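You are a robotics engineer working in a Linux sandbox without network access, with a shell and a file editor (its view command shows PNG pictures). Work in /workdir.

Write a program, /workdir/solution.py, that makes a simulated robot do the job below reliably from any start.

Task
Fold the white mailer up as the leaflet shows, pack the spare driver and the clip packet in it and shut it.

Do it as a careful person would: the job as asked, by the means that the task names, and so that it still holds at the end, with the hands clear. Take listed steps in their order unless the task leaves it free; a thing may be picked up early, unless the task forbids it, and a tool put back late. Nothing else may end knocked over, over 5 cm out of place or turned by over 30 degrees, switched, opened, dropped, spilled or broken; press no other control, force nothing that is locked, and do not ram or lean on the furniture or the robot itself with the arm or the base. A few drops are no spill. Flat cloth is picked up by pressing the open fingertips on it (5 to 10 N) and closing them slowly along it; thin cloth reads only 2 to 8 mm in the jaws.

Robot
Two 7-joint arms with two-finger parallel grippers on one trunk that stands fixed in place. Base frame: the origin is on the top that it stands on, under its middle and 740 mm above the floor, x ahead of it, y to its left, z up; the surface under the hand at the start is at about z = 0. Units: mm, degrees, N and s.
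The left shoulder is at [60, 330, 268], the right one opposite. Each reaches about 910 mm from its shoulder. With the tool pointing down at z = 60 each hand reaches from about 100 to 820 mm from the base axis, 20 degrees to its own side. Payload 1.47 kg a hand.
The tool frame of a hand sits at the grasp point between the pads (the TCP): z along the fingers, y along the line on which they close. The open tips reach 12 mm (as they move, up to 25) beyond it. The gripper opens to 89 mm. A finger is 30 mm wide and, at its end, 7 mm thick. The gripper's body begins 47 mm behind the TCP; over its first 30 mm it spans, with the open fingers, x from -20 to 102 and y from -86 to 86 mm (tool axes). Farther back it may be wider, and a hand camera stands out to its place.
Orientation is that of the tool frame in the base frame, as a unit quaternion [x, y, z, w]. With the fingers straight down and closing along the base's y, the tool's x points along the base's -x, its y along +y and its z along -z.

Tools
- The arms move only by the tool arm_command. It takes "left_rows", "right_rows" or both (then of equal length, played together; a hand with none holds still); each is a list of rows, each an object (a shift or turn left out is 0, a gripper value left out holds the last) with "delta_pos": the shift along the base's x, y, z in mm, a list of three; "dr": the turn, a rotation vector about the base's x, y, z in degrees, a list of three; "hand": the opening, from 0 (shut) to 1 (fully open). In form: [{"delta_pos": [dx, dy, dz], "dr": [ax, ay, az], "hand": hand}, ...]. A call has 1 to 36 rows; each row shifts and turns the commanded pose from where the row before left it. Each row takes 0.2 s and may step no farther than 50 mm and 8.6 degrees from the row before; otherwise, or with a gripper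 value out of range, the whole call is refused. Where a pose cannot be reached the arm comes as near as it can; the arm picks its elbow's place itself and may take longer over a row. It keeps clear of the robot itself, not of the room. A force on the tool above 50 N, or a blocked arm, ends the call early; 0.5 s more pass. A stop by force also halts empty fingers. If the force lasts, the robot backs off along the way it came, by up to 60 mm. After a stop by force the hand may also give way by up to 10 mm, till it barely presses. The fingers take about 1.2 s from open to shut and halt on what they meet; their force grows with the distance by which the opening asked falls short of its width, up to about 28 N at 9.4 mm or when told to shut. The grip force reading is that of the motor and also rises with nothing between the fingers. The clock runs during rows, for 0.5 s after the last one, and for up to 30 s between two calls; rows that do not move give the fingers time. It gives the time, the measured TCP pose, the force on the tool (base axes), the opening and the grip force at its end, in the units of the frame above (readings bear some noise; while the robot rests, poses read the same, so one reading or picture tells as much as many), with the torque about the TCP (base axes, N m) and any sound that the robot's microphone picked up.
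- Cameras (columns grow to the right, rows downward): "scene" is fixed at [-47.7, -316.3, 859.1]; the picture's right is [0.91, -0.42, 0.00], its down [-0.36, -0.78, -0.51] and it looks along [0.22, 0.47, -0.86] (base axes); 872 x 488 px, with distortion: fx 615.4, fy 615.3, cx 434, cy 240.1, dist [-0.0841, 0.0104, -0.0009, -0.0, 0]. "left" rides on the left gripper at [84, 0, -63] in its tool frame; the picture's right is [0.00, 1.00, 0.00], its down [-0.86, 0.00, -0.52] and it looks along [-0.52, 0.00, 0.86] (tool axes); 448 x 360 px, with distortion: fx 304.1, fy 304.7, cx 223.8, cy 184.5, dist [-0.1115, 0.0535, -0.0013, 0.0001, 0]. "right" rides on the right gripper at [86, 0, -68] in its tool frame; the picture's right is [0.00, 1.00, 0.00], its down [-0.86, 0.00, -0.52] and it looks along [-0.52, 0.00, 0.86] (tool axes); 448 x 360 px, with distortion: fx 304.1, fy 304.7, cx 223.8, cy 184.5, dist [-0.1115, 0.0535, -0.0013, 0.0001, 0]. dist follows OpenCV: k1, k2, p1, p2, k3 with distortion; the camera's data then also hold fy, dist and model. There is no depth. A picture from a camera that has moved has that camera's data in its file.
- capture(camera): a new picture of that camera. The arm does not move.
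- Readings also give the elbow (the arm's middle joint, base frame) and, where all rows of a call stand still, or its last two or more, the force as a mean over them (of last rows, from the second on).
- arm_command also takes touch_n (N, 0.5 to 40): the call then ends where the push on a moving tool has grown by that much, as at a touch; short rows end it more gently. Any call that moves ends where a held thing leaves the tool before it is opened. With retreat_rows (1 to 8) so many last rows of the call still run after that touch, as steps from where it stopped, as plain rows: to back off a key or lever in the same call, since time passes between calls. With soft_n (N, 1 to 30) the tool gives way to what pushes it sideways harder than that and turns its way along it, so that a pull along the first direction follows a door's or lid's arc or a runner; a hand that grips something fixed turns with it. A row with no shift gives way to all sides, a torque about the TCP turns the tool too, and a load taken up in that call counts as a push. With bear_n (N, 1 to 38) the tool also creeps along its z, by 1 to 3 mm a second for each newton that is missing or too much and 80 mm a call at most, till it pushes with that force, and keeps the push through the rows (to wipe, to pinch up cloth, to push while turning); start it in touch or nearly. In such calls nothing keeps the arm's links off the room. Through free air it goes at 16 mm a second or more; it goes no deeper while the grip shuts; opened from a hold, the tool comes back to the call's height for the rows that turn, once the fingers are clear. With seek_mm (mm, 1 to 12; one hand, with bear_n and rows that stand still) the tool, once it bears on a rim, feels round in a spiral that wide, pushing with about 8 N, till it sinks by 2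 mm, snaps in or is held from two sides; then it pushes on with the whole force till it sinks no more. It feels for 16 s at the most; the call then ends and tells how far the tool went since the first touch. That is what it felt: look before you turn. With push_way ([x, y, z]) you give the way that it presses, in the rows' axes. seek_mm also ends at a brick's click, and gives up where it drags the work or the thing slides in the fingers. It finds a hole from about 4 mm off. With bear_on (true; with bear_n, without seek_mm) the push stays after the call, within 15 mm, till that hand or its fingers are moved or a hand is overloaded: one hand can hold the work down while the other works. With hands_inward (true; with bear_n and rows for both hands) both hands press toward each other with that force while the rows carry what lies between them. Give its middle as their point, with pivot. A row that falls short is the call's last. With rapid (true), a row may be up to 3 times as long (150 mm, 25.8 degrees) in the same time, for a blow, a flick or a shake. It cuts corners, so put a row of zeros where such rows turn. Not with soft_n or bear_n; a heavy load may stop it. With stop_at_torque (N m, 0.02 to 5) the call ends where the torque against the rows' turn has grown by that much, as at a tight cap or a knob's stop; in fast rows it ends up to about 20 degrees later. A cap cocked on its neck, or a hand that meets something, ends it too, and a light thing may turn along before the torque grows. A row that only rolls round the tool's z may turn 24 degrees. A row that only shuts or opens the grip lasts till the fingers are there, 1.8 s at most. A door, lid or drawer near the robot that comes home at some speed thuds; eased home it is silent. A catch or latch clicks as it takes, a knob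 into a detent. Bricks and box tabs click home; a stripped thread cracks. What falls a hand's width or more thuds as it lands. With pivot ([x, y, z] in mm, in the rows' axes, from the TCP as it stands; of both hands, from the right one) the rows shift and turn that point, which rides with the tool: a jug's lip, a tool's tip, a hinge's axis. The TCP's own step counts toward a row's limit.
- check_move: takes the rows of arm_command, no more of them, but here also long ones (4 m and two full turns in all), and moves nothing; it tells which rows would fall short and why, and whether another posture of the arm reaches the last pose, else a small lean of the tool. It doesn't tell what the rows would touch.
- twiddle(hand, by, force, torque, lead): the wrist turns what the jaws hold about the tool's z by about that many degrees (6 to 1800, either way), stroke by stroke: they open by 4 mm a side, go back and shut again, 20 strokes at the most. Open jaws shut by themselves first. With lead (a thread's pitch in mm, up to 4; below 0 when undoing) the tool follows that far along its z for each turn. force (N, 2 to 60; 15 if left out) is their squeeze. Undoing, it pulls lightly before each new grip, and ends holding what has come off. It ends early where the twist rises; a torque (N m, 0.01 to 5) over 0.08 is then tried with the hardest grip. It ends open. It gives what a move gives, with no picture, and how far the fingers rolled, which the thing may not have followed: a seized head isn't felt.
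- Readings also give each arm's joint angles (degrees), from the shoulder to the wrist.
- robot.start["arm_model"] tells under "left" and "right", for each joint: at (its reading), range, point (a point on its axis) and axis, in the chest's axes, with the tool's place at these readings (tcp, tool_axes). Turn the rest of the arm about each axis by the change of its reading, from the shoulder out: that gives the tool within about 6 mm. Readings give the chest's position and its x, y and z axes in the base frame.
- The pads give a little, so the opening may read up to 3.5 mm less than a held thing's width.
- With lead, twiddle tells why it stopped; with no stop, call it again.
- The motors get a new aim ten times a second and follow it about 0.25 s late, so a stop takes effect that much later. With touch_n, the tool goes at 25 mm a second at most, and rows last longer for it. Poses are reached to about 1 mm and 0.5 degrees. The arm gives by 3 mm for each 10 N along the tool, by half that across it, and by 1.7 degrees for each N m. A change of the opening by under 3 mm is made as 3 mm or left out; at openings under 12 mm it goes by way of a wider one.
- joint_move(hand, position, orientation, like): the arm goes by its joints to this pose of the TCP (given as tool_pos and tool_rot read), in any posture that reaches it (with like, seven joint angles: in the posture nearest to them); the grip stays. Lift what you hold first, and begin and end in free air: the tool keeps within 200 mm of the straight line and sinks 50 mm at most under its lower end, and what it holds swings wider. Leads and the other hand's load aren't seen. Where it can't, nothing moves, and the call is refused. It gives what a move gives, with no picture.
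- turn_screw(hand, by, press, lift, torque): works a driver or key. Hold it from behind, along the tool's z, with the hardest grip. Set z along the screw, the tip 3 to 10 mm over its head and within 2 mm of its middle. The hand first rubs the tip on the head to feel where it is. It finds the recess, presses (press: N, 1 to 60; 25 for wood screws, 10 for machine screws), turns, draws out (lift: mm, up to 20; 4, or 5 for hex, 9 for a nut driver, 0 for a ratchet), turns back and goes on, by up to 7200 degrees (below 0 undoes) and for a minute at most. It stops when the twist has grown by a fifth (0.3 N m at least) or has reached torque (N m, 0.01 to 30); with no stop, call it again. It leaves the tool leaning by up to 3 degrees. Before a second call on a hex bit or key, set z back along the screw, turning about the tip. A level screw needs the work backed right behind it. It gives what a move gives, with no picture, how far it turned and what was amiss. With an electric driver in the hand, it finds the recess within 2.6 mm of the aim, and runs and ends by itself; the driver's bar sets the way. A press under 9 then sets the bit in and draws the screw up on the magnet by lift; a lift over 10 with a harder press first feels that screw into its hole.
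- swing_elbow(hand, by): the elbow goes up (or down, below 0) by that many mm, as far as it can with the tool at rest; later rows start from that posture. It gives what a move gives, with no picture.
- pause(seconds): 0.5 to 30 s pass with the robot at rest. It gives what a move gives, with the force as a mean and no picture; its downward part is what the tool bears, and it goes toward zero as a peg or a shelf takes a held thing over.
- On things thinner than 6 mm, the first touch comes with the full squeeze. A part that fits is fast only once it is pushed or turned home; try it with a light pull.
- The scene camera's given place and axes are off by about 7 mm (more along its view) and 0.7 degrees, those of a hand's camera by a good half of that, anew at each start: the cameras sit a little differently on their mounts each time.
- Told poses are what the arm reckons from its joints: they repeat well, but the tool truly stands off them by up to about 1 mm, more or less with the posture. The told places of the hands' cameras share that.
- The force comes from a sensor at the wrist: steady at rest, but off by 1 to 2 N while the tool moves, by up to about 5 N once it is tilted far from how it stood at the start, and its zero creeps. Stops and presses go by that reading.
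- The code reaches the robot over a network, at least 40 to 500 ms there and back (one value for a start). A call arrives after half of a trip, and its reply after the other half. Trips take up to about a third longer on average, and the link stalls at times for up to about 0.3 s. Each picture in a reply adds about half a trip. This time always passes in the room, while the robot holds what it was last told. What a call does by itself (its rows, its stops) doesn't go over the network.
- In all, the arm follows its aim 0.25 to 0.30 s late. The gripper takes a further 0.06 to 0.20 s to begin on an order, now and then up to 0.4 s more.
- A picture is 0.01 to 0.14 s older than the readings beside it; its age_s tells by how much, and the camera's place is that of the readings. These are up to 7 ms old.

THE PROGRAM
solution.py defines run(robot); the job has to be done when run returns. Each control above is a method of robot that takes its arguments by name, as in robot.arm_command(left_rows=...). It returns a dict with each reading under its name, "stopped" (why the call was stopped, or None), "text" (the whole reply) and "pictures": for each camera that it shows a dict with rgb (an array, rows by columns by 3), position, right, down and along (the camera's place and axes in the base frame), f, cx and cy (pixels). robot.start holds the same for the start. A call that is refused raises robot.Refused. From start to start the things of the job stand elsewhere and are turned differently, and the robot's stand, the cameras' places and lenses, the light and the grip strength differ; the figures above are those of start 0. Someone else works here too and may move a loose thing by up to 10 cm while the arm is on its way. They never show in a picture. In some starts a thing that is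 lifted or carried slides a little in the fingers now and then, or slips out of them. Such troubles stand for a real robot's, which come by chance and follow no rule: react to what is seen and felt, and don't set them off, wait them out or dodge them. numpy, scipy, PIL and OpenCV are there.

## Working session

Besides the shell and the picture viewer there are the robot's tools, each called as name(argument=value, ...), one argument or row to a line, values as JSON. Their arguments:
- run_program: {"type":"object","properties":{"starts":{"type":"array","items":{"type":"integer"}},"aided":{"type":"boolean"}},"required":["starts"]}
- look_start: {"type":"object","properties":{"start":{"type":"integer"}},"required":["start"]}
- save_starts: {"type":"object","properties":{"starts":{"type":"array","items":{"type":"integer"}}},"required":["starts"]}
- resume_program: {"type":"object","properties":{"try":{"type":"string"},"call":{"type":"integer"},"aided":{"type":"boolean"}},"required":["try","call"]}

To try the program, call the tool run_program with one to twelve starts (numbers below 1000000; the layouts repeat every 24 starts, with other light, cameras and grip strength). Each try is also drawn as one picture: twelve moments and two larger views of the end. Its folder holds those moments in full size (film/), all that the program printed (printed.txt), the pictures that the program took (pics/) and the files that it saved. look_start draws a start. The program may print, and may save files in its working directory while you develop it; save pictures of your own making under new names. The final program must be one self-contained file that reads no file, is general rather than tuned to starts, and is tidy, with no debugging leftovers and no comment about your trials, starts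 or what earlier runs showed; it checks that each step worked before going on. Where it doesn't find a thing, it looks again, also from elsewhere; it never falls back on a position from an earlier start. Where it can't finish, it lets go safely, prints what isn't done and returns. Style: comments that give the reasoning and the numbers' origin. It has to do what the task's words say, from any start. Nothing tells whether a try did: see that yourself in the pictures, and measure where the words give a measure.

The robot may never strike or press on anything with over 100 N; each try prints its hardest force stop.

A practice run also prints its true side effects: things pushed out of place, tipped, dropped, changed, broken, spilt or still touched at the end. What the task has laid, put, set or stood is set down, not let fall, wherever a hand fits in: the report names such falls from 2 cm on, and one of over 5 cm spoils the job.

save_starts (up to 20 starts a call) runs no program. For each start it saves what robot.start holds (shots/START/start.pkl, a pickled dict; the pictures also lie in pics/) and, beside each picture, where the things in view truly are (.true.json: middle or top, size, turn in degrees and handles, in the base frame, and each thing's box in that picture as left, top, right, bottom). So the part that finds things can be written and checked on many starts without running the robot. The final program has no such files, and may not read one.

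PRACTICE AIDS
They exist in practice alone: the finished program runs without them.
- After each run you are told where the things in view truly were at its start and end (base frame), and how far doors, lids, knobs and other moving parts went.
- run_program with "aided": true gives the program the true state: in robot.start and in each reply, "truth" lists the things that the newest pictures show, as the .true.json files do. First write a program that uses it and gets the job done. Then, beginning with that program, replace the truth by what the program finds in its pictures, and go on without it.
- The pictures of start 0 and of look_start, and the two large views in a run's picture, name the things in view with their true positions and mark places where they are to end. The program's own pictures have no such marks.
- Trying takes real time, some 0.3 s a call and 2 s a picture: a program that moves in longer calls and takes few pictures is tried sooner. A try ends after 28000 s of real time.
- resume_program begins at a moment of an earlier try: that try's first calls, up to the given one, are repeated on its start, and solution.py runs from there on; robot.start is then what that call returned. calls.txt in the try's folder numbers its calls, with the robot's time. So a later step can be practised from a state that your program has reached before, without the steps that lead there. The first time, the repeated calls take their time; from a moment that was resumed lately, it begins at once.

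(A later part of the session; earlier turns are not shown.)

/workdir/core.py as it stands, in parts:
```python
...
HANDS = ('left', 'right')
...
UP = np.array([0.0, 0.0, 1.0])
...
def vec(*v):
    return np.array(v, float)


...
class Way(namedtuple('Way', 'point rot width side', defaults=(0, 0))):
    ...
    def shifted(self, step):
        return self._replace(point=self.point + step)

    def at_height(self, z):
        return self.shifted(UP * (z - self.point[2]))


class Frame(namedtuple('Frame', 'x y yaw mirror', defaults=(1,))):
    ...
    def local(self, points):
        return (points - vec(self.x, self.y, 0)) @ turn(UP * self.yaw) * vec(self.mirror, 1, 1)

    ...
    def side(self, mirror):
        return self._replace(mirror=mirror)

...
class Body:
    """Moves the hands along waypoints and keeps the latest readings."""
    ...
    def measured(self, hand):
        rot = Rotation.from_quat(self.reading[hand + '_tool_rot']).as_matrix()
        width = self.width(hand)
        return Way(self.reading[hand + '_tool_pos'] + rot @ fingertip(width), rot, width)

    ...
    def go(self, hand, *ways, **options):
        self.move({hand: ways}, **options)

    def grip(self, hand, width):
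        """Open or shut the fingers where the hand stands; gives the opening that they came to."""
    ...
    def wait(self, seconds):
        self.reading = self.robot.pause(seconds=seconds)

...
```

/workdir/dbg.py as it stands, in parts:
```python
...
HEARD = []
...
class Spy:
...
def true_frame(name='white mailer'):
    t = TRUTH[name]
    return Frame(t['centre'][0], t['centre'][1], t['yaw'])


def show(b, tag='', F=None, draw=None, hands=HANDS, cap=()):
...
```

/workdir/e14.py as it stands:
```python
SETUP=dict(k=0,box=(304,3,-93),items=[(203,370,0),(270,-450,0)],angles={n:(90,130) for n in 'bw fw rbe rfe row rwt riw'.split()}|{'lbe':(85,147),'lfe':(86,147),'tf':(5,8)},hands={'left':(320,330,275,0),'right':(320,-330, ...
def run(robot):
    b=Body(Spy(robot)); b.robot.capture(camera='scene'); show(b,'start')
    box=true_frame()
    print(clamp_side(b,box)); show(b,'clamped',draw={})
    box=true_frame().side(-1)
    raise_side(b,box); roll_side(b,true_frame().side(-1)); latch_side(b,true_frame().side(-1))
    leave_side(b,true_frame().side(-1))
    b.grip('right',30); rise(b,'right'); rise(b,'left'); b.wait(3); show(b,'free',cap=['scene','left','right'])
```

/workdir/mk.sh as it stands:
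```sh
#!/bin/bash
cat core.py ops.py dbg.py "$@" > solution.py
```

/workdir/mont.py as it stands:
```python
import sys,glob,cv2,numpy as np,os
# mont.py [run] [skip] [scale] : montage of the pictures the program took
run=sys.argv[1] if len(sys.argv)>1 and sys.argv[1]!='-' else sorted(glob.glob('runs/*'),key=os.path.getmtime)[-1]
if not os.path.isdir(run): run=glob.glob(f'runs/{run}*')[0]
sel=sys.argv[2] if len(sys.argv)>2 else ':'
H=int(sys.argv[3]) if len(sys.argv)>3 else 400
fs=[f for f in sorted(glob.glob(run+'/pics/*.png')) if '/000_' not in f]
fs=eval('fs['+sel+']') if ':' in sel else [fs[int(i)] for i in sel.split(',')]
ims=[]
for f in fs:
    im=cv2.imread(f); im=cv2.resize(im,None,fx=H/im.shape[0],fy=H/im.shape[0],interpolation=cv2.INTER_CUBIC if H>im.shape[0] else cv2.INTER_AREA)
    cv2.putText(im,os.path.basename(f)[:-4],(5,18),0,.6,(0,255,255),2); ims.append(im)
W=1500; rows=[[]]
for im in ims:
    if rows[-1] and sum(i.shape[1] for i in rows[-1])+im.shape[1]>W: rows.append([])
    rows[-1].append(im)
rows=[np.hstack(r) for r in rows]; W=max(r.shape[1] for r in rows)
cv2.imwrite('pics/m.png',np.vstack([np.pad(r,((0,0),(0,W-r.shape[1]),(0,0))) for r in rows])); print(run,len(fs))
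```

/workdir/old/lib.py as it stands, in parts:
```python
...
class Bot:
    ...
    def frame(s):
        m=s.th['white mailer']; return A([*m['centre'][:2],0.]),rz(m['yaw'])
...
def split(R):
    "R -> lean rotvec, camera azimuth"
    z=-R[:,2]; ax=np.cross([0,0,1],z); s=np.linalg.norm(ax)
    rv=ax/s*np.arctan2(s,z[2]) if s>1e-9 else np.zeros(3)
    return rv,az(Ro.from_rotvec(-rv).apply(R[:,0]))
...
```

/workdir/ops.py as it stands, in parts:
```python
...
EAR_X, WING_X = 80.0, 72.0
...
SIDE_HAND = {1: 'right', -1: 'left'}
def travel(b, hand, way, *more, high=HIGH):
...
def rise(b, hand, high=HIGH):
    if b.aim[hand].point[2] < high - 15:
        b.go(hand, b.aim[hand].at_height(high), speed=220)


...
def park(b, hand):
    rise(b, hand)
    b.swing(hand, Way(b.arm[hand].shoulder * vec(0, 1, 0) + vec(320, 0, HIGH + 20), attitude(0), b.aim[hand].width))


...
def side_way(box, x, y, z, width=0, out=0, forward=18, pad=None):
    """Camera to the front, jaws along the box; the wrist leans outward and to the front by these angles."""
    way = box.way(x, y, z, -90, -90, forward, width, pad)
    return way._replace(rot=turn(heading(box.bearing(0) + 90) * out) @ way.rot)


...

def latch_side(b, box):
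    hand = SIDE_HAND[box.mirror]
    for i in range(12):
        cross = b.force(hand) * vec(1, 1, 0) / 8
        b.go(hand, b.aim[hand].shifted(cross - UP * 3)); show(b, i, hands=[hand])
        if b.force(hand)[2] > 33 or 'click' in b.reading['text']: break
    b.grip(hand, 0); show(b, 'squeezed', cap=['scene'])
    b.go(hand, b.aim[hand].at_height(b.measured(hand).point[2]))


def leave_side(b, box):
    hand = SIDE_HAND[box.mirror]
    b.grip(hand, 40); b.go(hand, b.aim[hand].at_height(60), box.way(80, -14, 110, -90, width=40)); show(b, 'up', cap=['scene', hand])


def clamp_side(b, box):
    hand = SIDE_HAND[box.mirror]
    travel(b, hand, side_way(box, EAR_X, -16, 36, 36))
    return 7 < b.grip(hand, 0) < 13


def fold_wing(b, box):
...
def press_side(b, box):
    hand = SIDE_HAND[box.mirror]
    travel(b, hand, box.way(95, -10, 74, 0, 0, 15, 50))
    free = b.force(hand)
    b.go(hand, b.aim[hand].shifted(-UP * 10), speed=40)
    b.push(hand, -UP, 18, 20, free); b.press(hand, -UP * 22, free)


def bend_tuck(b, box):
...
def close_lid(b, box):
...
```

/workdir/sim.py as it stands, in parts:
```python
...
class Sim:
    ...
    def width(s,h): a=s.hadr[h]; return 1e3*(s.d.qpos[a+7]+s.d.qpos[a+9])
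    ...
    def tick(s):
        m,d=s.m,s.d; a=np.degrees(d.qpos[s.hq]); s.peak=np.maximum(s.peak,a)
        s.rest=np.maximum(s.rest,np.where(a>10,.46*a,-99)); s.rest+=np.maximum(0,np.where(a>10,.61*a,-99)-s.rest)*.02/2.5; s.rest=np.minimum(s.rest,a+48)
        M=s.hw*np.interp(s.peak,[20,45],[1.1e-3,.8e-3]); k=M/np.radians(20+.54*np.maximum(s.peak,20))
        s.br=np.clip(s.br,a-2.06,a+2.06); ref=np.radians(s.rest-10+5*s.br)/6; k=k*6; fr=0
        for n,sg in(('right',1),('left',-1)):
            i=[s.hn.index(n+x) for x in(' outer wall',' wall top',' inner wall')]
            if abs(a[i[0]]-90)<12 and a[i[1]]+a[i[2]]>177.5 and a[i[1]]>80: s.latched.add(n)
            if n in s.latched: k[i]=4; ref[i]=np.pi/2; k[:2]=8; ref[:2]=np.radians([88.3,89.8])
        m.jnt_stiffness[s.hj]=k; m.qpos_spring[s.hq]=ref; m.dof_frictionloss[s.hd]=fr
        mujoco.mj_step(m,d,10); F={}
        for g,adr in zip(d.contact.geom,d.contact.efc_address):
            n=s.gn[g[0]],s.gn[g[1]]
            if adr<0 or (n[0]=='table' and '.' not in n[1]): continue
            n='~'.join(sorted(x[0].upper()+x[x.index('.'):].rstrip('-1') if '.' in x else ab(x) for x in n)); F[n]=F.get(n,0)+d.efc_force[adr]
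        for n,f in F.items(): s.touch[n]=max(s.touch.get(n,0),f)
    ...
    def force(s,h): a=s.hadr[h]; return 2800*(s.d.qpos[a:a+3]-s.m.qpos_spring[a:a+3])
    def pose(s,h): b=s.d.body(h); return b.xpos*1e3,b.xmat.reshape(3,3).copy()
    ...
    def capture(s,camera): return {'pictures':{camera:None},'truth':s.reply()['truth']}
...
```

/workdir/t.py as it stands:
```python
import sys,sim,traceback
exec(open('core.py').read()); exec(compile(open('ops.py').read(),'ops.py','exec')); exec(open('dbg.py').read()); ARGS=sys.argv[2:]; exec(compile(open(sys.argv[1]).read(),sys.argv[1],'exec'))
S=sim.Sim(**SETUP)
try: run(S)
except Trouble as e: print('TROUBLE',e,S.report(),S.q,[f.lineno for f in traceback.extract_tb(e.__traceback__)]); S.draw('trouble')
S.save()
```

```bash
cd /workdir; python3 - <<'E'
s=open('sim.py').read()
s=s.replace("if n in s.latched: k[i]=4; ref[i]=np.pi/2; k[:2]=8; ref[:2]=np.radians([88.3,89.8])",
"""if n in s.latched:
                k[i]=2; ref[i]=np.pi/2; k[:2]=3; ref[:2]=np.radians([88.3,89.8])
                for e in(' back ear',' front ear'): g=m.geom(n+e); g.contype=g.conaffinity=0; j=s.hn.index(n+e); k[j]=1; ref[j]=np.pi/2
                g=m.geom(n+' inner wall tab'); g.contype=g.conaffinity=0; m.dof_damping[s.hd[i+[0,1]]]=.03""")
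open('sim.py','w').write(s)
E
time python3 t.py e14.py | cut -c1-200 | head -50
```

```text
start [#1 0s/0] box(304 3 -93) bw=90 fw=88 lbe=86 lfe=86 rbe=90 rfe=90 riw=90 row=90 rwt=90 tf=5
       
True
clamped [#5 5s/0] box(299 5 -93 t3) R(82 -11 36)f(-0.3 -0.5 2.7)w9
       
pried 0.1 [#14 15s/1] box(286 3 -93 t9) liw=43 lwt=15 L(-193 13 55)f(-2.7 0.6 1.8)w0 R(80 2 35)f(2.9 -1.0 -0.1)w9
       L.finger~liwt:7 L.finger~t:4 L.rib~liwt:12
released [#23 30s/3] box(281 5 -93 t13) liw=35 low=43 lwt=2 L(-130 4 135)f(-0.0 0.0 -0.0)w30 R(81 7 36)f(-0.3 -0.3 1.4)w9
       L.finger~liwt:3 L.finger~low:9 L.rib~liwt:1.9 bw~row:1.6 fw~row:1.8
(102, 87) [#24 34s/4] box(282 4 -93 t12) lbe=89 lfe=88 liw=41 low=78 L(-118 21 87)f(-1.2 0.3 1.1)w30
       L.finger~liw:3 L.rib~liw:2 L.slant~liw:3 lbe~low:0.6 !left limit=2
(45, 75, 54, 12) [#25 36s/4] box(289 4 -93 t5) liw=91 low=86 lwt=12 row=88 L(-72 14 70)f(0.3 0.3 1.5)w54
       L.finger~liw:7 L.pad~liw:2 lbe~low:4 lfe~low:3
(47, 48, 40, 4, 28) [#26 37s/4] box(284 5 -93 t9) lfe=89 liw=126 low=87 riw=91 L(-67 19 47)f(0.2 0.4 1.0)w40
       L.finger~liw:1.0 L.pad~liw:3 L.pad~low:3 lbe~low:0.5 lfe~liw:2 lfe~low:0.8 !left sing=12
(85.5, 28, 11, 0, 30, 0) [#27 38s/5] box(285 5 -93 t8) lbe=90 liw=127 low=90 lwt=48 L(-79 18 31)f(1.8 -0.8 7.8)w13
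       L.body~lwt:10 L.pad~liw:11 lbe~liw:55 lbe~low:40 lfe~liw:26 lfe~low:36
0 [#28 39s/5] box(288 5 -93 t5) liw=124 lwt=52 L(-79 15 27)f(0.1 -0.4 6.4)w12
       L.body~lwt:8 L.pad~liw:5 L.pad~low:6 lbe~liw:18 lbe~low:22 lfe~liw:16 lfe~low:16
1 [#29 40s/5] box(290 4 -93 t4) liw=123 lwt=55 L(-80 13 24)f(-0.6 0.4 5.4)w12
       L.body~lwt:7 L.pad~liw:4 L.pad~low:4 lbe~liw:14 lbe~low:18 lfe~liw:12 lfe~low:13
2 [#30 40s/5] box(293 3 -93 t3) liw=122 lwt=57 row=87 L(-81 10 21)f(-0.8 0.8 5.6)w12
       L.body~lwt:7 L.pad~liw:3 L.pad~low:4 lbe~liw:13 lbe~low:16 lfe~liw:12 lfe~low:13
3 [#31 41s/5] box(294 3 -93 t3) liw=121 lwt=58 L(-81 9 19)f(-0.7 0.3 7.9)w12
       L.body~lwt:9 L.pad~liw:3 L.pad~low:4 lbe~liw:12 lbe~low:15 lfe~liw:11 lfe~low:12
4 [#32 41s/5] box(294 3 -93 t3) liw=116 lwt=63 L(-82 8 18)f(-0.5 -1.7 13.2)w12
       L.body~lwt:12 L.pad~liw:2 L.pad~low:4 lbe~liw:11 lbe~low:13 lfe~liw:9 lfe~low:10
5 [#33 42s/6] box(294 3 -93 t3) liw=111 lwt=68 L(-81 7 17)f(0.5 -3.2 18.6)w12
       L.body~fw:7 L.body~lwt:15 L.pad~liw:1.5 L.pad~low:4 lbe~liw:3 lbe~low:4 lfe~liw:3 lfe~low:4
6 [#34 43s/6] box(294 3 -93 t3) fw=86 liw=90 lwt=92 L(-81 7 14)f(-0.2 -3.2 19.5)w12
       L.body~fw:8 L.body~low:5 L.body~lwt:19 L.pad~liw:1.6 L.pad~low:6 lbe~liw:1.8 lfe~liw:3 lfe~low:1.1
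7 [#35 43s/6] box(294 3 -93 t3) L(-81 7 13)f(-0.1 -2.7 26.7)w12
       L.body~fw:4 L.body~low:12 L.body~lwt:14 L.pad~low:4
8 [#36 44s/6] box(294 3 -93 t3) L(-81 6 13)f(-0.1 -2.2 34.1)w12
       L.body~fw:4 L.body~low:18 L.body~lwt:16 L.pad~low:4
squeezed [#37 45s/6] box(294 3 -93 t3) lwt=93 L(-82 6 13)f(-0.6 -2.1 33.4)w8 R(80 -7 35)f(1.7 -2.9 -1.2)w9
       L.body~fw:3 L.body~low:25 L.body~lwt:23 liw~low:8
up [#40 48s/7] box(281 5 -93 t12) fw=88 lwt=90 l=-1 row=89 L(-79 1 110)f(-0.0 -0.0 -0.0)w40 R(81 7 36)f(-0.4 -0.7 2.6)w9
       L.body~fw:3 L.body~low:21 L.body~lwt:19 liw~low:8
free [#44 55s/7] box(283 5 -91) riw=90
       
real	0m7.296s
user	0m7.405s
sys	0m0.083s
```

```bash
cd /workdir; cat > x.py <<'E'
SETUP=dict(k=0,box=(304,3,-93),items=[(203,370,0),(270,-450,0)],angles={n:(90,130) for n in 'bw fw rbe rfe row rwt riw'.split()}|{'lbe':(85,147),'lfe':(86,147),'tf':(5,8)},hands={'left':(320,330,275,0),'right':(320,-330,275,0)})
def run(robot):
    b=Body(Spy(robot)); b.wait(3); show(b,'start')
    box=true_frame()
    travel(b,'right', side_way(box, EAR_X, -16, 36, 36)); show(b,'there')
    b.grip('right',0); show(b,'gripped',draw={})
    for i in range(3):
        b.wait(1); show(b,'w',draw={})
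    d=robot.d
    for c in d.contact:
        if 'table' not in robot.gn[c.geom[0]] or 'base' in robot.gn[c.geom[1]]: print(robot.gn[c.geom[0]],robot.gn[c.geom[1]],box.local(c.pos*1e3),(c.frame[:3]*100),round(c.dist*1e3,2),d.efc_force[c.efc_address:c.efc_address+3])
E
python3 t.py x.py | cut -c1-200 | head -50
```

```text
start [#1 3s/0] box(304 3 -93) bw=90 fw=88 lbe=86 lfe=86 rbe=90 rfe=90 riw=90 row=90 rwt=90 tf=5
       
there [#4 7s/0] box(304 3 -93) R(80 -16 36)f(0.0 -0.0 0.0)w36
       
gripped [#5 8s/0] box(299 5 -93 t3) riw=91 R(82 -11 36)f(-0.6 -0.2 2.4)w8
       
w [#6 9s/1] box(294 5 -93 t6) low=-1 R(81 -6 37)f(-0.2 -0.6 3.0)w9
       
w [#7 10s/1] box(291 5 -93 t8) R(81 -3 37)f(-0.1 -1.2 4.0)w9
       
w [#8 11s/1] box(290 5 -93 t8) R(81 -2 37)f(-0.2 -0.9 3.3)w9
       
table base [81.6 33.3 -0. ] [  0.   0. 100.] -0.05 [3.2 1.5 0.1]
right.pad-1 right outer wall [ 84.5 -30.9  74.6] [ 5.1 99.9  0.3] -0.38 [27.6 -1.  12.8]
right.pad1 right inner wall [ 75.3 -11.9  71.9] [ -5.  -99.9   0.2] -0.43 [28.1 -2.1 10.7]
right.pad1 right inner wall [75.3 -2.  41.9] [ -5.  -99.9   0.2] -0.43 [ 0.4 -0.1  0.3]
```

```bash
cd /workdir; python3 - <<'E'
s=open('sim.py').read()
s=s.replace("        m.jnt_stiffness[s.hj]=k;","""        cl=any(s.cmd[h][2]<=0 and 6<s.width(h)<13 and s.pose(h)[0][2]>55 for h in HANDS); m.dof_damping[:6]=np.array([1500,1500,1500,15,15,15])*cl
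        m.jnt_stiffness[s.hj]=k;""")
open('sim.py','w').write(s)
s=open('ops.py').read()
s=s.replace("b.go(hand, b.aim[hand].shifted(cross - UP * 3)); show(b, i, hands=[hand])","b.go(hand, b.aim[hand].shifted(cross - UP * 3))\n        if i % 2: show(b, i, hands=[hand])")
open('ops.py','w').write(s)
E
python3 t.py e14.py | cut -c1-170 | grep -E '^[^ ]|!' | head -30; ./mk.sh e14.py
```

```text
start [#1 0s/0] box(304 3 -93) bw=90 fw=88 lbe=86 lfe=86 rbe=90 rfe=90 riw=90 row=90 rwt=90 tf=5
True
clamped [#5 5s/0] box(304 3 -93) low=1 R(80 -15 35)f(0.5 1.7 -0.8)w8
pried -4.4 [#19 18s/1] box(285 3 -93 t1) liw=6 low=0 row=89 L(-186 18 55)f(-0.0 -0.0 0.0)w0 R(80 3 35)f(2.0 0.9 -0.3)w9
TROUBLE flap slipped  {'left': array([  21.8,  -18.6,    0.6,  167.1,   -2.3,   32. , -158.6]), 'right': array([ 44.8,  -9.1,   7.7, 162.2, -40.4,  21.2, -87.3])} [4, 7, 
```

resume_program(
  try="034_start24",
  call=214,
  aided=true,
)

```text
start 24: the program ran to its end; ended at 438 s after 50 calls; force stops 0; side effects: none; picture: runs/035_start24/film.png
truly, at the start (base frame, mm): white mailer middle [70.0, 152.0, 2.0], turned -85.0 degrees; spare driver middle [203.0, 370.0, 11.0], turned -82.0 degrees; clip packet middle [217.0, -117.0, 9.0], turned -59.0 degrees; leaflet middle [486.0, 128.0, 133.0], turned -81.0 degrees; white mailer tuck flap middle [304.0, 173.0, 2.0], turned to -0.0 degrees (shut 90.0, open 0.0); white mailer right lid wing middle [237.0, 72.0, 2.0], turned to 0.0 degrees (shut 90.0, open 0.0); white mailer lid middle [229.0, 167.0, 2.0], turned to -0.0 degrees (shut 90.0, open 0.0)
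truly, at the end (base frame, mm): white mailer middle [304.0, 4.0, 2.0], turned -93.0 degrees; spare driver middle [203.0, 370.0, 11.0], turned -82.0 degrees; white mailer inside top [308.0, 4.0, 3.0], turned -93.0 degrees; white mailer tuck flap middle [351.0, 1.0, 187.0], turned to 4.5 degrees (shut 90.0, open 0.0); white mailer left lid wing middle [359.0, 96.0, 112.0], turned to -1.3 degrees (shut 90.0, open 0.0); white mailer right lid wing middle [349.0, -93.0, 112.0], turned to -1.1 degrees (shut 90.0, open 0.0); white mailer lid middle [353.0, 1.0, 112.0], turned to 0.0 degrees (shut 90.0, open 0.0); white mailer left inner wall middle [309.0, 97.0, 67.0], turned to 70.2 degrees (shut 90.0, open 0.0); white mailer right wall top middle [300.0, -76.0, 65.0], turned to 79.1 degrees (shut 90.0, open 0.0); white mailer left wall top middle [310.0, 126.0, 54.0], turned to 40.0 degrees (shut 90.0, open 0.0); white mailer right inner wall middle [300.0, -73.0, 35.0], turned to 100.2 degrees (shut 90.0, open 0.0); white mailer right outer wall middle [300.0, -80.0, 33.0], turned to 89.6 degrees (shut 90.0, open 0.0); white mailer right front ear middle [272.0, -75.0, 32.0], turned to 89.4 degrees (shut 90.0, open 0.0); white mailer left front ear middle [280.0, 87.0, 32.0], turned to 84.9 degrees (shut 90.0, open 0.0); white mailer left back ear middle [336.0, 84.0, 32.0], turned to 86.0 degrees (shut 90.0, open 0.0); white mailer left outer wall middle [309.0, 107.0, 26.0], turned to 51.2 degrees (shut 90.0, open 0.0)
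truly, parts that move: white mailer tuck flap turns from 90 (shut) to 0 (open) degrees: -0 at the start, -0 to 4.6 on the way, 4.5 at the end; white mailer right lid wing turns from 90 (shut) to 0 (open) degrees: 0 at the start, -1.3 to 0 on the way, -1.1 at the end; white mailer lid turns from 90 (shut) to 0 (open) degrees: -0 at the start, -0 to -0 on the way, 0 at the end; white mailer left front ear turns from 90 (shut) to 0 (open) degrees: 84.5 at the start, 84.5 to 92.6 on the way, 84.9 at the end; white mailer right inner wall turns from 90 (shut) to 0 (open) degrees: 1 at the start, 0.5 to 128.7 on the way, 100.2 at the end; white mailer right wall top turns from 90 (shut) to 0 (open) degrees: -0.9 at the start, -0.9 to 83.4 on the way, 79.1 at the end; white mailer left back ear turns from 90 (shut) to 0 (open) degrees: 86 at the start, 85.9 to 92.5 on the way, 86 at the end; white mailer left outer wall turns from 90 (shut) to 0 (open) degrees: 0.3 at the start, -0.1 to 90.5 on the way, 51.2 at the end
start [#1 372s/188] box(304 3 -93) bw=90 fw=88 lbe=86 lfe=85 llw=-1 rbe=89 rfe=89 riw=97 rlw=-1 row=90 rwt=82 tf=5 R(81 -13 110)f(0.0 0.0 0.1)w40
True
clamped [#6 379s/197] box(304 4 -93) riw=98 R(81 -15 35)f(-0.1 -0.3 0.5)w10
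pried -1.2 [#16 391s/222] box(304 1 -93) liw=42 lwt=17 L(-192 0 56)f(-4.4 -1.4 4.8)w0 R(80 -16 35)f(4.7 -1.0 1.8)w10
released [#25 409s/258] box(304 4 -93) liw=29 low=44? lwt=6 riw=99 rwt=81 L(-130 -14 135)f(0.1 0.0 -0.1)w30 R(81 -16 35)f(-0.1 -0.2 0.4)w10
(102, 87) [#26 413s/265] box(304 3 -93) lbe=88 lfe=88 liw=37 low=74 lwt=9 L(-118 21 87)f(-0.9 -0.0 0.6)w30
(45, 75, 54, 12) [#27 415s/269] box(304 3 -93) lbe=90 lfe=90 liw=70 low=90 lwt=20 L(-73 22 70)f(-1.4 -0.7 2.2)w54
(47, 48, 40, 4, 28) [#28 416s/271] box(305 4 -93) liw=114 low=87 lwt=17 L(-67 21 47)f(-0.4 -0.8 1.3)w40
(85.5, 28, 11, 0, 30, 0) [#29 418s/274] box(305 4 -93) liw=126 low=90 lwt=48 L(-78 21 30)f(2.0 -0.3 4.9)w13
1 [#31 419s/276] box(305 4 -93) liw=123 lwt=53 L(-78 22 23)f(0.4 -0.6 5.3)w12
   ! stopped in row 1 (left hand): the held thing left the tool; the commanded pose is now the measured one
3 [#34 422s/280] box(305 4 -93) liw=107 lwt=70 L(-78 21 19)f(-1.1 -3.8 16.8)w12
5 [#36 424s/283] box(305 4 -93) L(-78 20 17)f(-3.8 -4.6 39.0)w12
squeezed [#37 425s/284] box(305 4 -93) liw=108 L(-79 20 17)f(-0.1 -0.9 31.7)w11 R(81 -17 35)f(0.7 -2.5 1.9)w10
up [#41 430s/292] box(304 4 -93) lbe=86 lfe=85 liw=70 low=51 lwt=40 rwt=80 L(-80 -13 109)f(-0.2 -0.1 0.1)w40 R(81 -16 36)f(-0.1 -0.0 0.6)w10
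free [#47 438s/299] box(304 4 -93) riw=100 rwt=79
```

```bash
cd /workdir; tail -22 runs/034_start24/printed.txt | cut -c1-200; python3 mont.py 035 : 420
```

```text
5 [#9 305s/22] box(305 2 -94) bw=87 fw=86 lbe=91 lfe=91 L(-79 1 17)f(-1.6 -0.6 15.8)w3
6 [#10 306s/24] box(305 2 -94) L(-78 1 17)f(-2.4 -0.2 17.4)w3
7 [#11 306s/26] box(305 2 -94) bw=89 fw=87 L(-79 1 16)f(-0.9 -0.4 16.6)w3
stand [#14 309s/32] box(305 2 -93) L(-79 2 16)f(-0.5 -0.5 8.1)w3 R(170 -6 2)f(-0.7 -3.3 29.3)w64
   ! stopped in row 2 (right hand): the held thing left the tool; the commanded pose is now the measured one
pried 0.8 [#24 327s/79] box(305 4 -93) riw=42 rwt=16 tf=5? L(-79 2 16)f(-2.7 0.4 7.3)w3 R(193 -0 56)f(5.3 -1.0 5.7)w0
released [#33 345s/131] box(305 2 -93) bw=90 riw=29 row=45? rwt=6 L(-80 1 15)f(-0.3 1.0 6.5)w3 R(130 -14 135)f(0.0 -0.1 -0.1)w30
(102, 87) [#34 349s/141] box(305 2 -93) rbe=88 rfe=88 riw=36 row=76 rwt=8 R(117 22 87)f(0.4 0.2 0.7)w30
(45, 75, 54, 12) [#35 351s/146] box(305 2 -93) rbe=90 rfe=90 riw=72 row=90 rwt=19 R(71 22 70)f(0.7 -0.3 1.9)w54
(47, 48, 40, 4, 28) [#36 352s/151] box(305 2 -93) riw=114 row=88 rwt=17 R(67 23 47)f(0.0 -0.4 1.2)w40
(85.5, 28, 11, 0, 30, 0) [#37 353s/156] box(305 2 -93) riw=129 row=90 rwt=42 R(78 22 31)f(-2.2 -0.3 5.7)w15
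0 [#38 354s/158] box(305 2 -93) riw=124 rwt=50 R(79 22 29)f(1.5 -1.4 9.6)w13
1 [#39 355s/161] box(305 2 -93) riw=123 rwt=53 R(79 22 24)f(0.2 0.1 6.6)w12
2 [#40 356s/164] box(305 2 -93) riw=122 rwt=54 R(79 22 21)f(0.1 -0.6 7.4)w12
3 [#41 357s/168] box(305 2 -93) riw=121 rwt=58 R(80 21 20)f(3.6 -1.9 17.3)w10
4 [#42 358s/170] box(305 2 -93) riw=120 rwt=59 R(80 21 20)f(6.1 -4.4 25.0)w10
5 [#43 359s/172] box(305 2 -93) riw=114 rwt=66 R(80 21 19)f(6.7 -4.3 31.7)w10
   ! heard: click
6 [#44 359s/174] box(305 2 -93) riw=99 rwt=82 R(80 21 17)f(6.5 -4.3 35.7)w10
squeezed [#45 360s/177] box(305 2 -93) fw=88 riw=97 row=90 rwt=83 L(-80 1 15)f(-0.2 -0.4 5.4)w3 R(80 21 17)f(7.6 -3.8 37.9)w10
up [#49 365s/190] box(304 2 -93) L(-80 2 15)f(-0.3 -0.3 5.2)w3 R(80 -13 110)f(-0.1 0.1 -0.1)w40
free [#54 372s/201] box(304 3 -93) lbe=86 lfe=85 R(81 -13 110)f(0.0 0.0 -0.1)w40
runs/035_start24 8
```

View /workdir/pics/m.png

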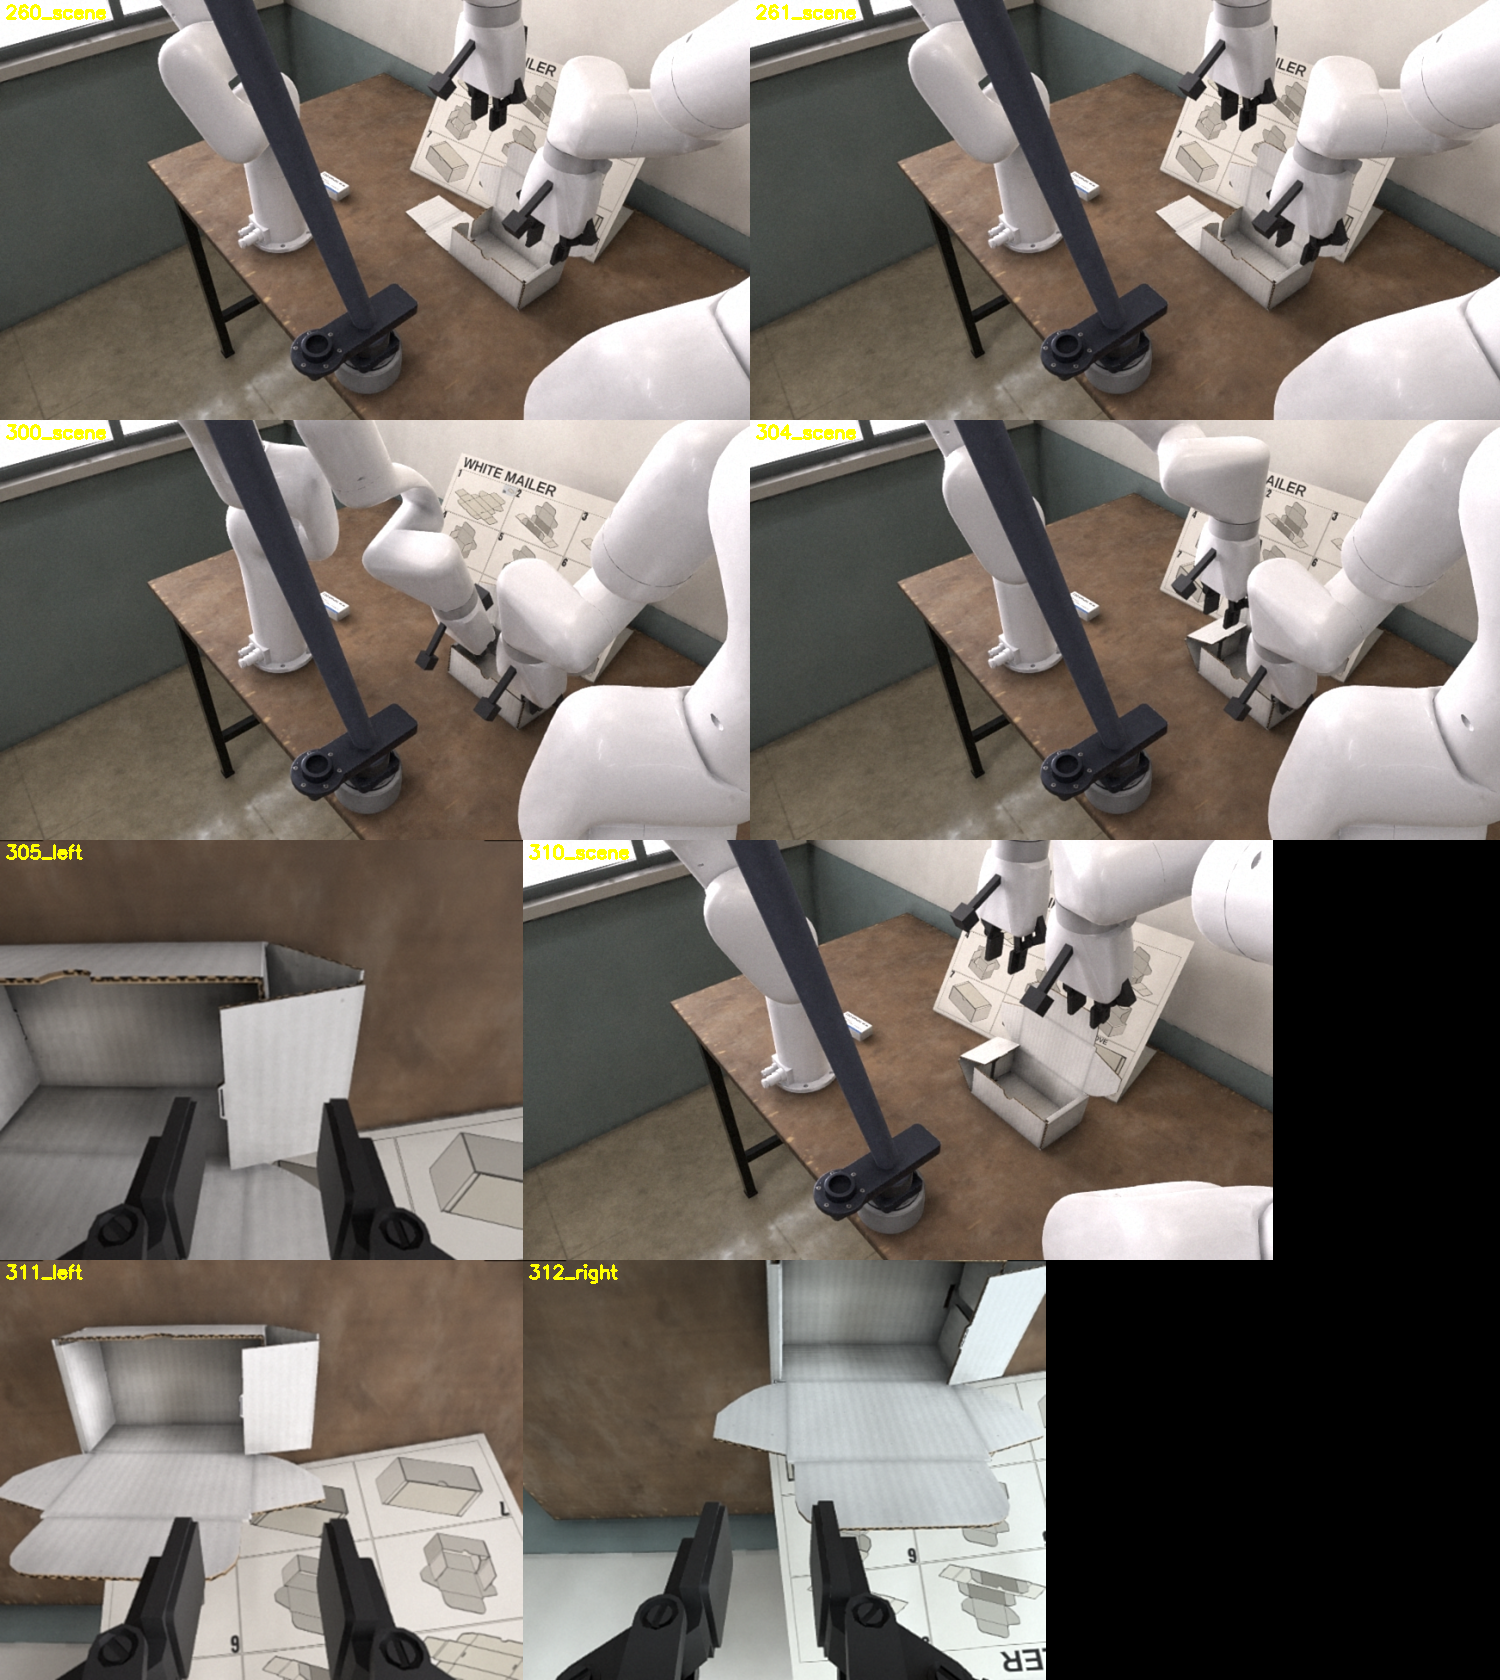

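```bash
cd /workdir; python3 - <<'E'
s=open('ops.py').read()
a=s.index("def latch_side"); z=s.index("def leave_side")
s=s[:a]+'''def latch_side(b, box):
    hand = SIDE_HAND[box.mirror]
    clicks = len(HEARD)
    for squeeze in (7, 0):
        b.grip(hand, squeeze); show(b, 'squeezed', hands=[hand])
        for i in range(12):
            cross = b.force(hand) * vec(1, 1, 0) / 8
            b.go(hand, b.aim[hand].shifted(cross - UP * 3)); show(b, i, hands=[hand])
            if b.force(hand)[2] > 33: break
        b.wait(3); show(b, 'held', hands=[hand])
        b.go(hand, b.aim[hand].at_height(b.measured(hand).point[2] + 1))
        if len(HEARD) > clicks: break


'''+s[z:]
s=s.replace("show(b, 'up', cap=['scene', hand])","show(b, 'up', cap=['scene'])")
open('ops.py','w').write(s)
E
cat > e15.py <<'E'
def run(robot):
    b=Body(Spy(robot)); b.robot.capture(camera='scene'); show(b,'start')
    latch_side(b,true_frame().side(-1))
    leave_side(b,true_frame().side(-1))
    b.grip('right',30); park(b,'right'); park(b,'left'); 
    for i in range(3): b.wait(20); show(b,'free')
    show(b,'free',cap=['scene'])
E
./mk.sh e15.py; sed -n 241,245p runs/035_start24/calls.txt
```

```text
241 414.9 s arm_command
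242 416.1 s arm_command
243 417.8 s arm_command
244 418.6 s arm_command
245 419.4 s arm_command
```

resume_program(
  try="035_start24",
  call=243,
  aided=true,
)

```text
start 24: the program ran to its end; ended at 506 s after 23 calls; force stops 0; side effects: none; picture: runs/036_start24/film.png
truly, at the start (base frame, mm): white mailer middle [70.0, 152.0, 2.0], turned -85.0 degrees; spare driver middle [203.0, 370.0, 11.0], turned -82.0 degrees; clip packet middle [217.0, -117.0, 9.0], turned -59.0 degrees; leaflet middle [486.0, 128.0, 133.0], turned -81.0 degrees; white mailer tuck flap middle [304.0, 173.0, 2.0], turned to -0.0 degrees (shut 90.0, open 0.0); white mailer right lid wing middle [237.0, 72.0, 2.0], turned to 0.0 degrees (shut 90.0, open 0.0); white mailer lid middle [229.0, 167.0, 2.0], turned to -0.0 degrees (shut 90.0, open 0.0)
truly, at the end (base frame, mm): white mailer middle [304.0, 4.0, 2.0], turned -93.0 degrees; spare driver middle [203.0, 370.0, 11.0], turned -82.0 degrees; white mailer inside top [308.0, 3.0, 3.0], turned -93.0 degrees; clip packet middle [270.0, -450.0, 9.0], turned -180.0 degrees; white mailer left lid wing middle [359.0, 96.0, 112.0], turned to -1.3 degrees (shut 90.0, open 0.0); white mailer right lid wing middle [349.0, -94.0, 112.0], turned to -1.1 degrees (shut 90.0, open 0.0); white mailer left wall top middle [308.0, 84.0, 64.0], turned to 93.7 degrees (shut 90.0, open 0.0); leaflet middle [500.0, 124.0, 133.0], turned -81.0 degrees; white mailer right wall top middle [300.0, -76.0, 65.0], turned to 79.1 degrees (shut 90.0, open 0.0); white mailer tuck flap middle [352.0, 1.0, 187.0], turned to 4.5 degrees (shut 90.0, open 0.0); white mailer left outer wall middle [308.0, 87.0, 33.0],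 turned to 89.6 degrees (shut 90.0, open 0.0); white mailer left front ear middle [280.0, 85.0, 32.0], turned to 89.4 degrees (shut 90.0, open 0.0); white mailer left back ear middle [336.0, 82.0, 32.0], turned to 89.4 degrees (shut 90.0, open 0.0); white mailer left inner wall middle [308.0, 80.0, 33.0], turned to 85.6 degrees (shut 90.0, open 0.0); white mailer right outer wall middle [300.0, -80.0, 33.0], turned to 89.6 degrees (shut 90.0, open 0.0); white mailer right inner wall middle [301.0, -73.0, 35.0], turned to 100.1 degrees (shut 90.0, open 0.0)
truly, parts that move: white mailer tuck flap turns from 90 (shut) to 0 (open) degrees: -0 at the start, -0 to 4.6 on the way, 4.5 at the end; white mailer right lid wing turns from 90 (shut) to 0 (open) degrees: 0 at the start, -1.2 to 0 on the way, -1.1 at the end; white mailer lid turns from 90 (shut) to 0 (open) degrees: -0 at the start, -0 to -0 on the way, 0 at the end; white mailer right wall top turns from 90 (shut) to 0 (open) degrees: 82.4 at the start, 79.1 to 82.4 on the way, 79.1 at the end; white mailer right inner wall turns from 90 (shut) to 0 (open) degrees: 96.9 at the start, 96.9 to 100.1 on the way, 100.1 at the end; white mailer right outer wall turns from 90 (shut) to 0 (open) degrees: 89.6 at the start, 89.6 to 90.3 on the way, 89.6 at the end; white mailer right front ear turns from 90 (shut) to 0 (open) degrees: 89.4 at the start, 89.4 to 89.8 on the way, 89.4 at the end; white mailer front wall turns from 90 (shut) to 0 (open) degrees: 88.3 at the start, 88.3 to 89.3 on the way, 89.3 at the end
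start [#1 418s/88] box(305 4 -93) bw=90 fw=88 lbe=90 lfe=90 liw=126 llw=-1 low=90 lwt=48 rfe=89 riw=99 rlw=-1 row=90 rwt=81 L(-77 22 30)f(2.0 -0.3 4.9)w13 R(81 -17 35)f(-1.0 -0.3 0.5)w10
squeezed [#2 419s/90] box(305 4 -93) liw=123 lwt=54 L(-79 21 29)f(1.2 -0.3 3.9)w11
0 [#3 420s/91] box(305 4 -93) liw=121 lwt=58 L(-79 22 27)f(-2.6 -1.2 10.4)w10
1 [#4 420s/93] box(305 4 -93) liw=120 lwt=60 L(-79 22 25)f(-1.7 -1.0 9.4)w9
2 [#5 421s/95] box(305 4 -93) L(-79 22 22)f(-1.6 -1.1 9.7)w9
3 [#6 422s/97] box(305 4 -93) liw=118 lwt=62 L(-79 22 21)f(-2.4 -1.0 15.8)w9
   ! heard: click
4 [#7 423s/100] box(305 4 -93) liw=97 lwt=83 L(-79 22 18)f(-2.0 -2.9 20.8)w10
5 [#8 424s/101] box(305 4 -93) liw=90 lwt=91 L(-79 22 17)f(-3.1 -4.4 29.8)w10
6 [#9 424s/103] box(305 4 -93) liw=86 lwt=95 L(-79 21 16)f(-3.7 -3.9 39.9)w10
held [#10 428s/111] box(305 3 -93) L(-80 20 14)f(-3.6 -4.4 40.0)w10
up [#13 433s/121] box(304 4 -93) L(-83 -13 108)f(0.2 0.2 0.0)w40 R(81 -16 35)f(-0.3 -0.2 0.4)w10
free [#20 464s/151] box(304 4 -93) rwt=79 tf=4
free [#21 485s/169] box(304 4 -93)
free [#22 506s/186] box(304 4 -93)
free [#22 506s/186] box(304 4 -93)
```

```bash
cd /workdir
cat > e13.py <<'E'
SETUP=dict(k=0,box=(304,3,-93),items=[(310,36,-3),(307,-27,-3)],angles={n:(90,130) for n in 'bw fw rbe rfe lbe lfe row rwt riw low lwt liw'.split()}|{'tf':(5,8)},hands={'left':(320,330,275,0),'right':(320,-330,275,0)})
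def run(robot):
    b=Body(Spy(robot))
    if b.robot.sim: robot.peak[robot.hn.index('tuck flap')]=90
    for m in (1,-1):
        box=true_frame().side(m)
        clamp_side(b,box.side(-m)); fold_wing(b,box); b.grip(SIDE_HAND[-m],30); rise(b,SIDE_HAND[-m])
    park(b,'left'); box=true_frame()
    press_side(b,box.side(-1)); bend_tuck(b,box); close_lid(b,box); rise(b,'left'); b.wait(3); show(b,'end',cap=['scene'])
E
python3 t.py e13.py | cut -c1-150 | grep -vE '^ *$' | head -40
```

```text
wing [#9 11s/2] box(295 3 -93 t2) bw=90 fw=88 lbe=90 lfe=90 liw=91 low=88 lwt=90 rbe=90 rfe=90 riw=90 row=90 rwt=90 tf=5 R(116 93 104)f(0.0 -0.0 -0.0)
       L.finger~liw:7 bw~sd:4 b~cp:3 b~sd:3 cp~riw:1.1 cp~sd:1.1
wing [#10 12s/2] box(294 3 -93 t2) l=8 rlw=5 R(116 61 104)f(0.1 1.8 0.4)w0
       R.finger~rlw:3 bw~lwt:5 bw~rwt:1.3 b~cp:1.9 b~sd:2
wing [#11 13s/2] box(293 4 -93 t1) lwt=91 l=19 rlw=25 R(109 38 104)f(2.7 2.8 0.8)w0
       R.body~tf:7 R.finger~rlw:5 bw~lwt:7 bw~rwt:9 b~cp:1.0 b~sd:1.1
wing [#12 14s/3] box(292 9 -94 t2) low=89 l=23 rlw=46 tf=10 R(99 25 105)f(23.8 9.2 2.4)w0
       L.block~tf:22 R.body~tf:26 R.finger~rlw:4 R.knuckle~tf:13 bw~lwt:5 bw~rwt:3 b~cp:0.7 b~sd:0.8
   ! stopped in row 2: force
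TROUBLE stopped in row 2: force L.block~tf:48 L.body~tf:7 R.body~tf:57 R.finger~rlw:4 R.knuckle~tf:9 bw~cp:1.2 bw~lwt:3 bw~rwt:3 b~cp:1.2 b~sd:1.2 cp~
```

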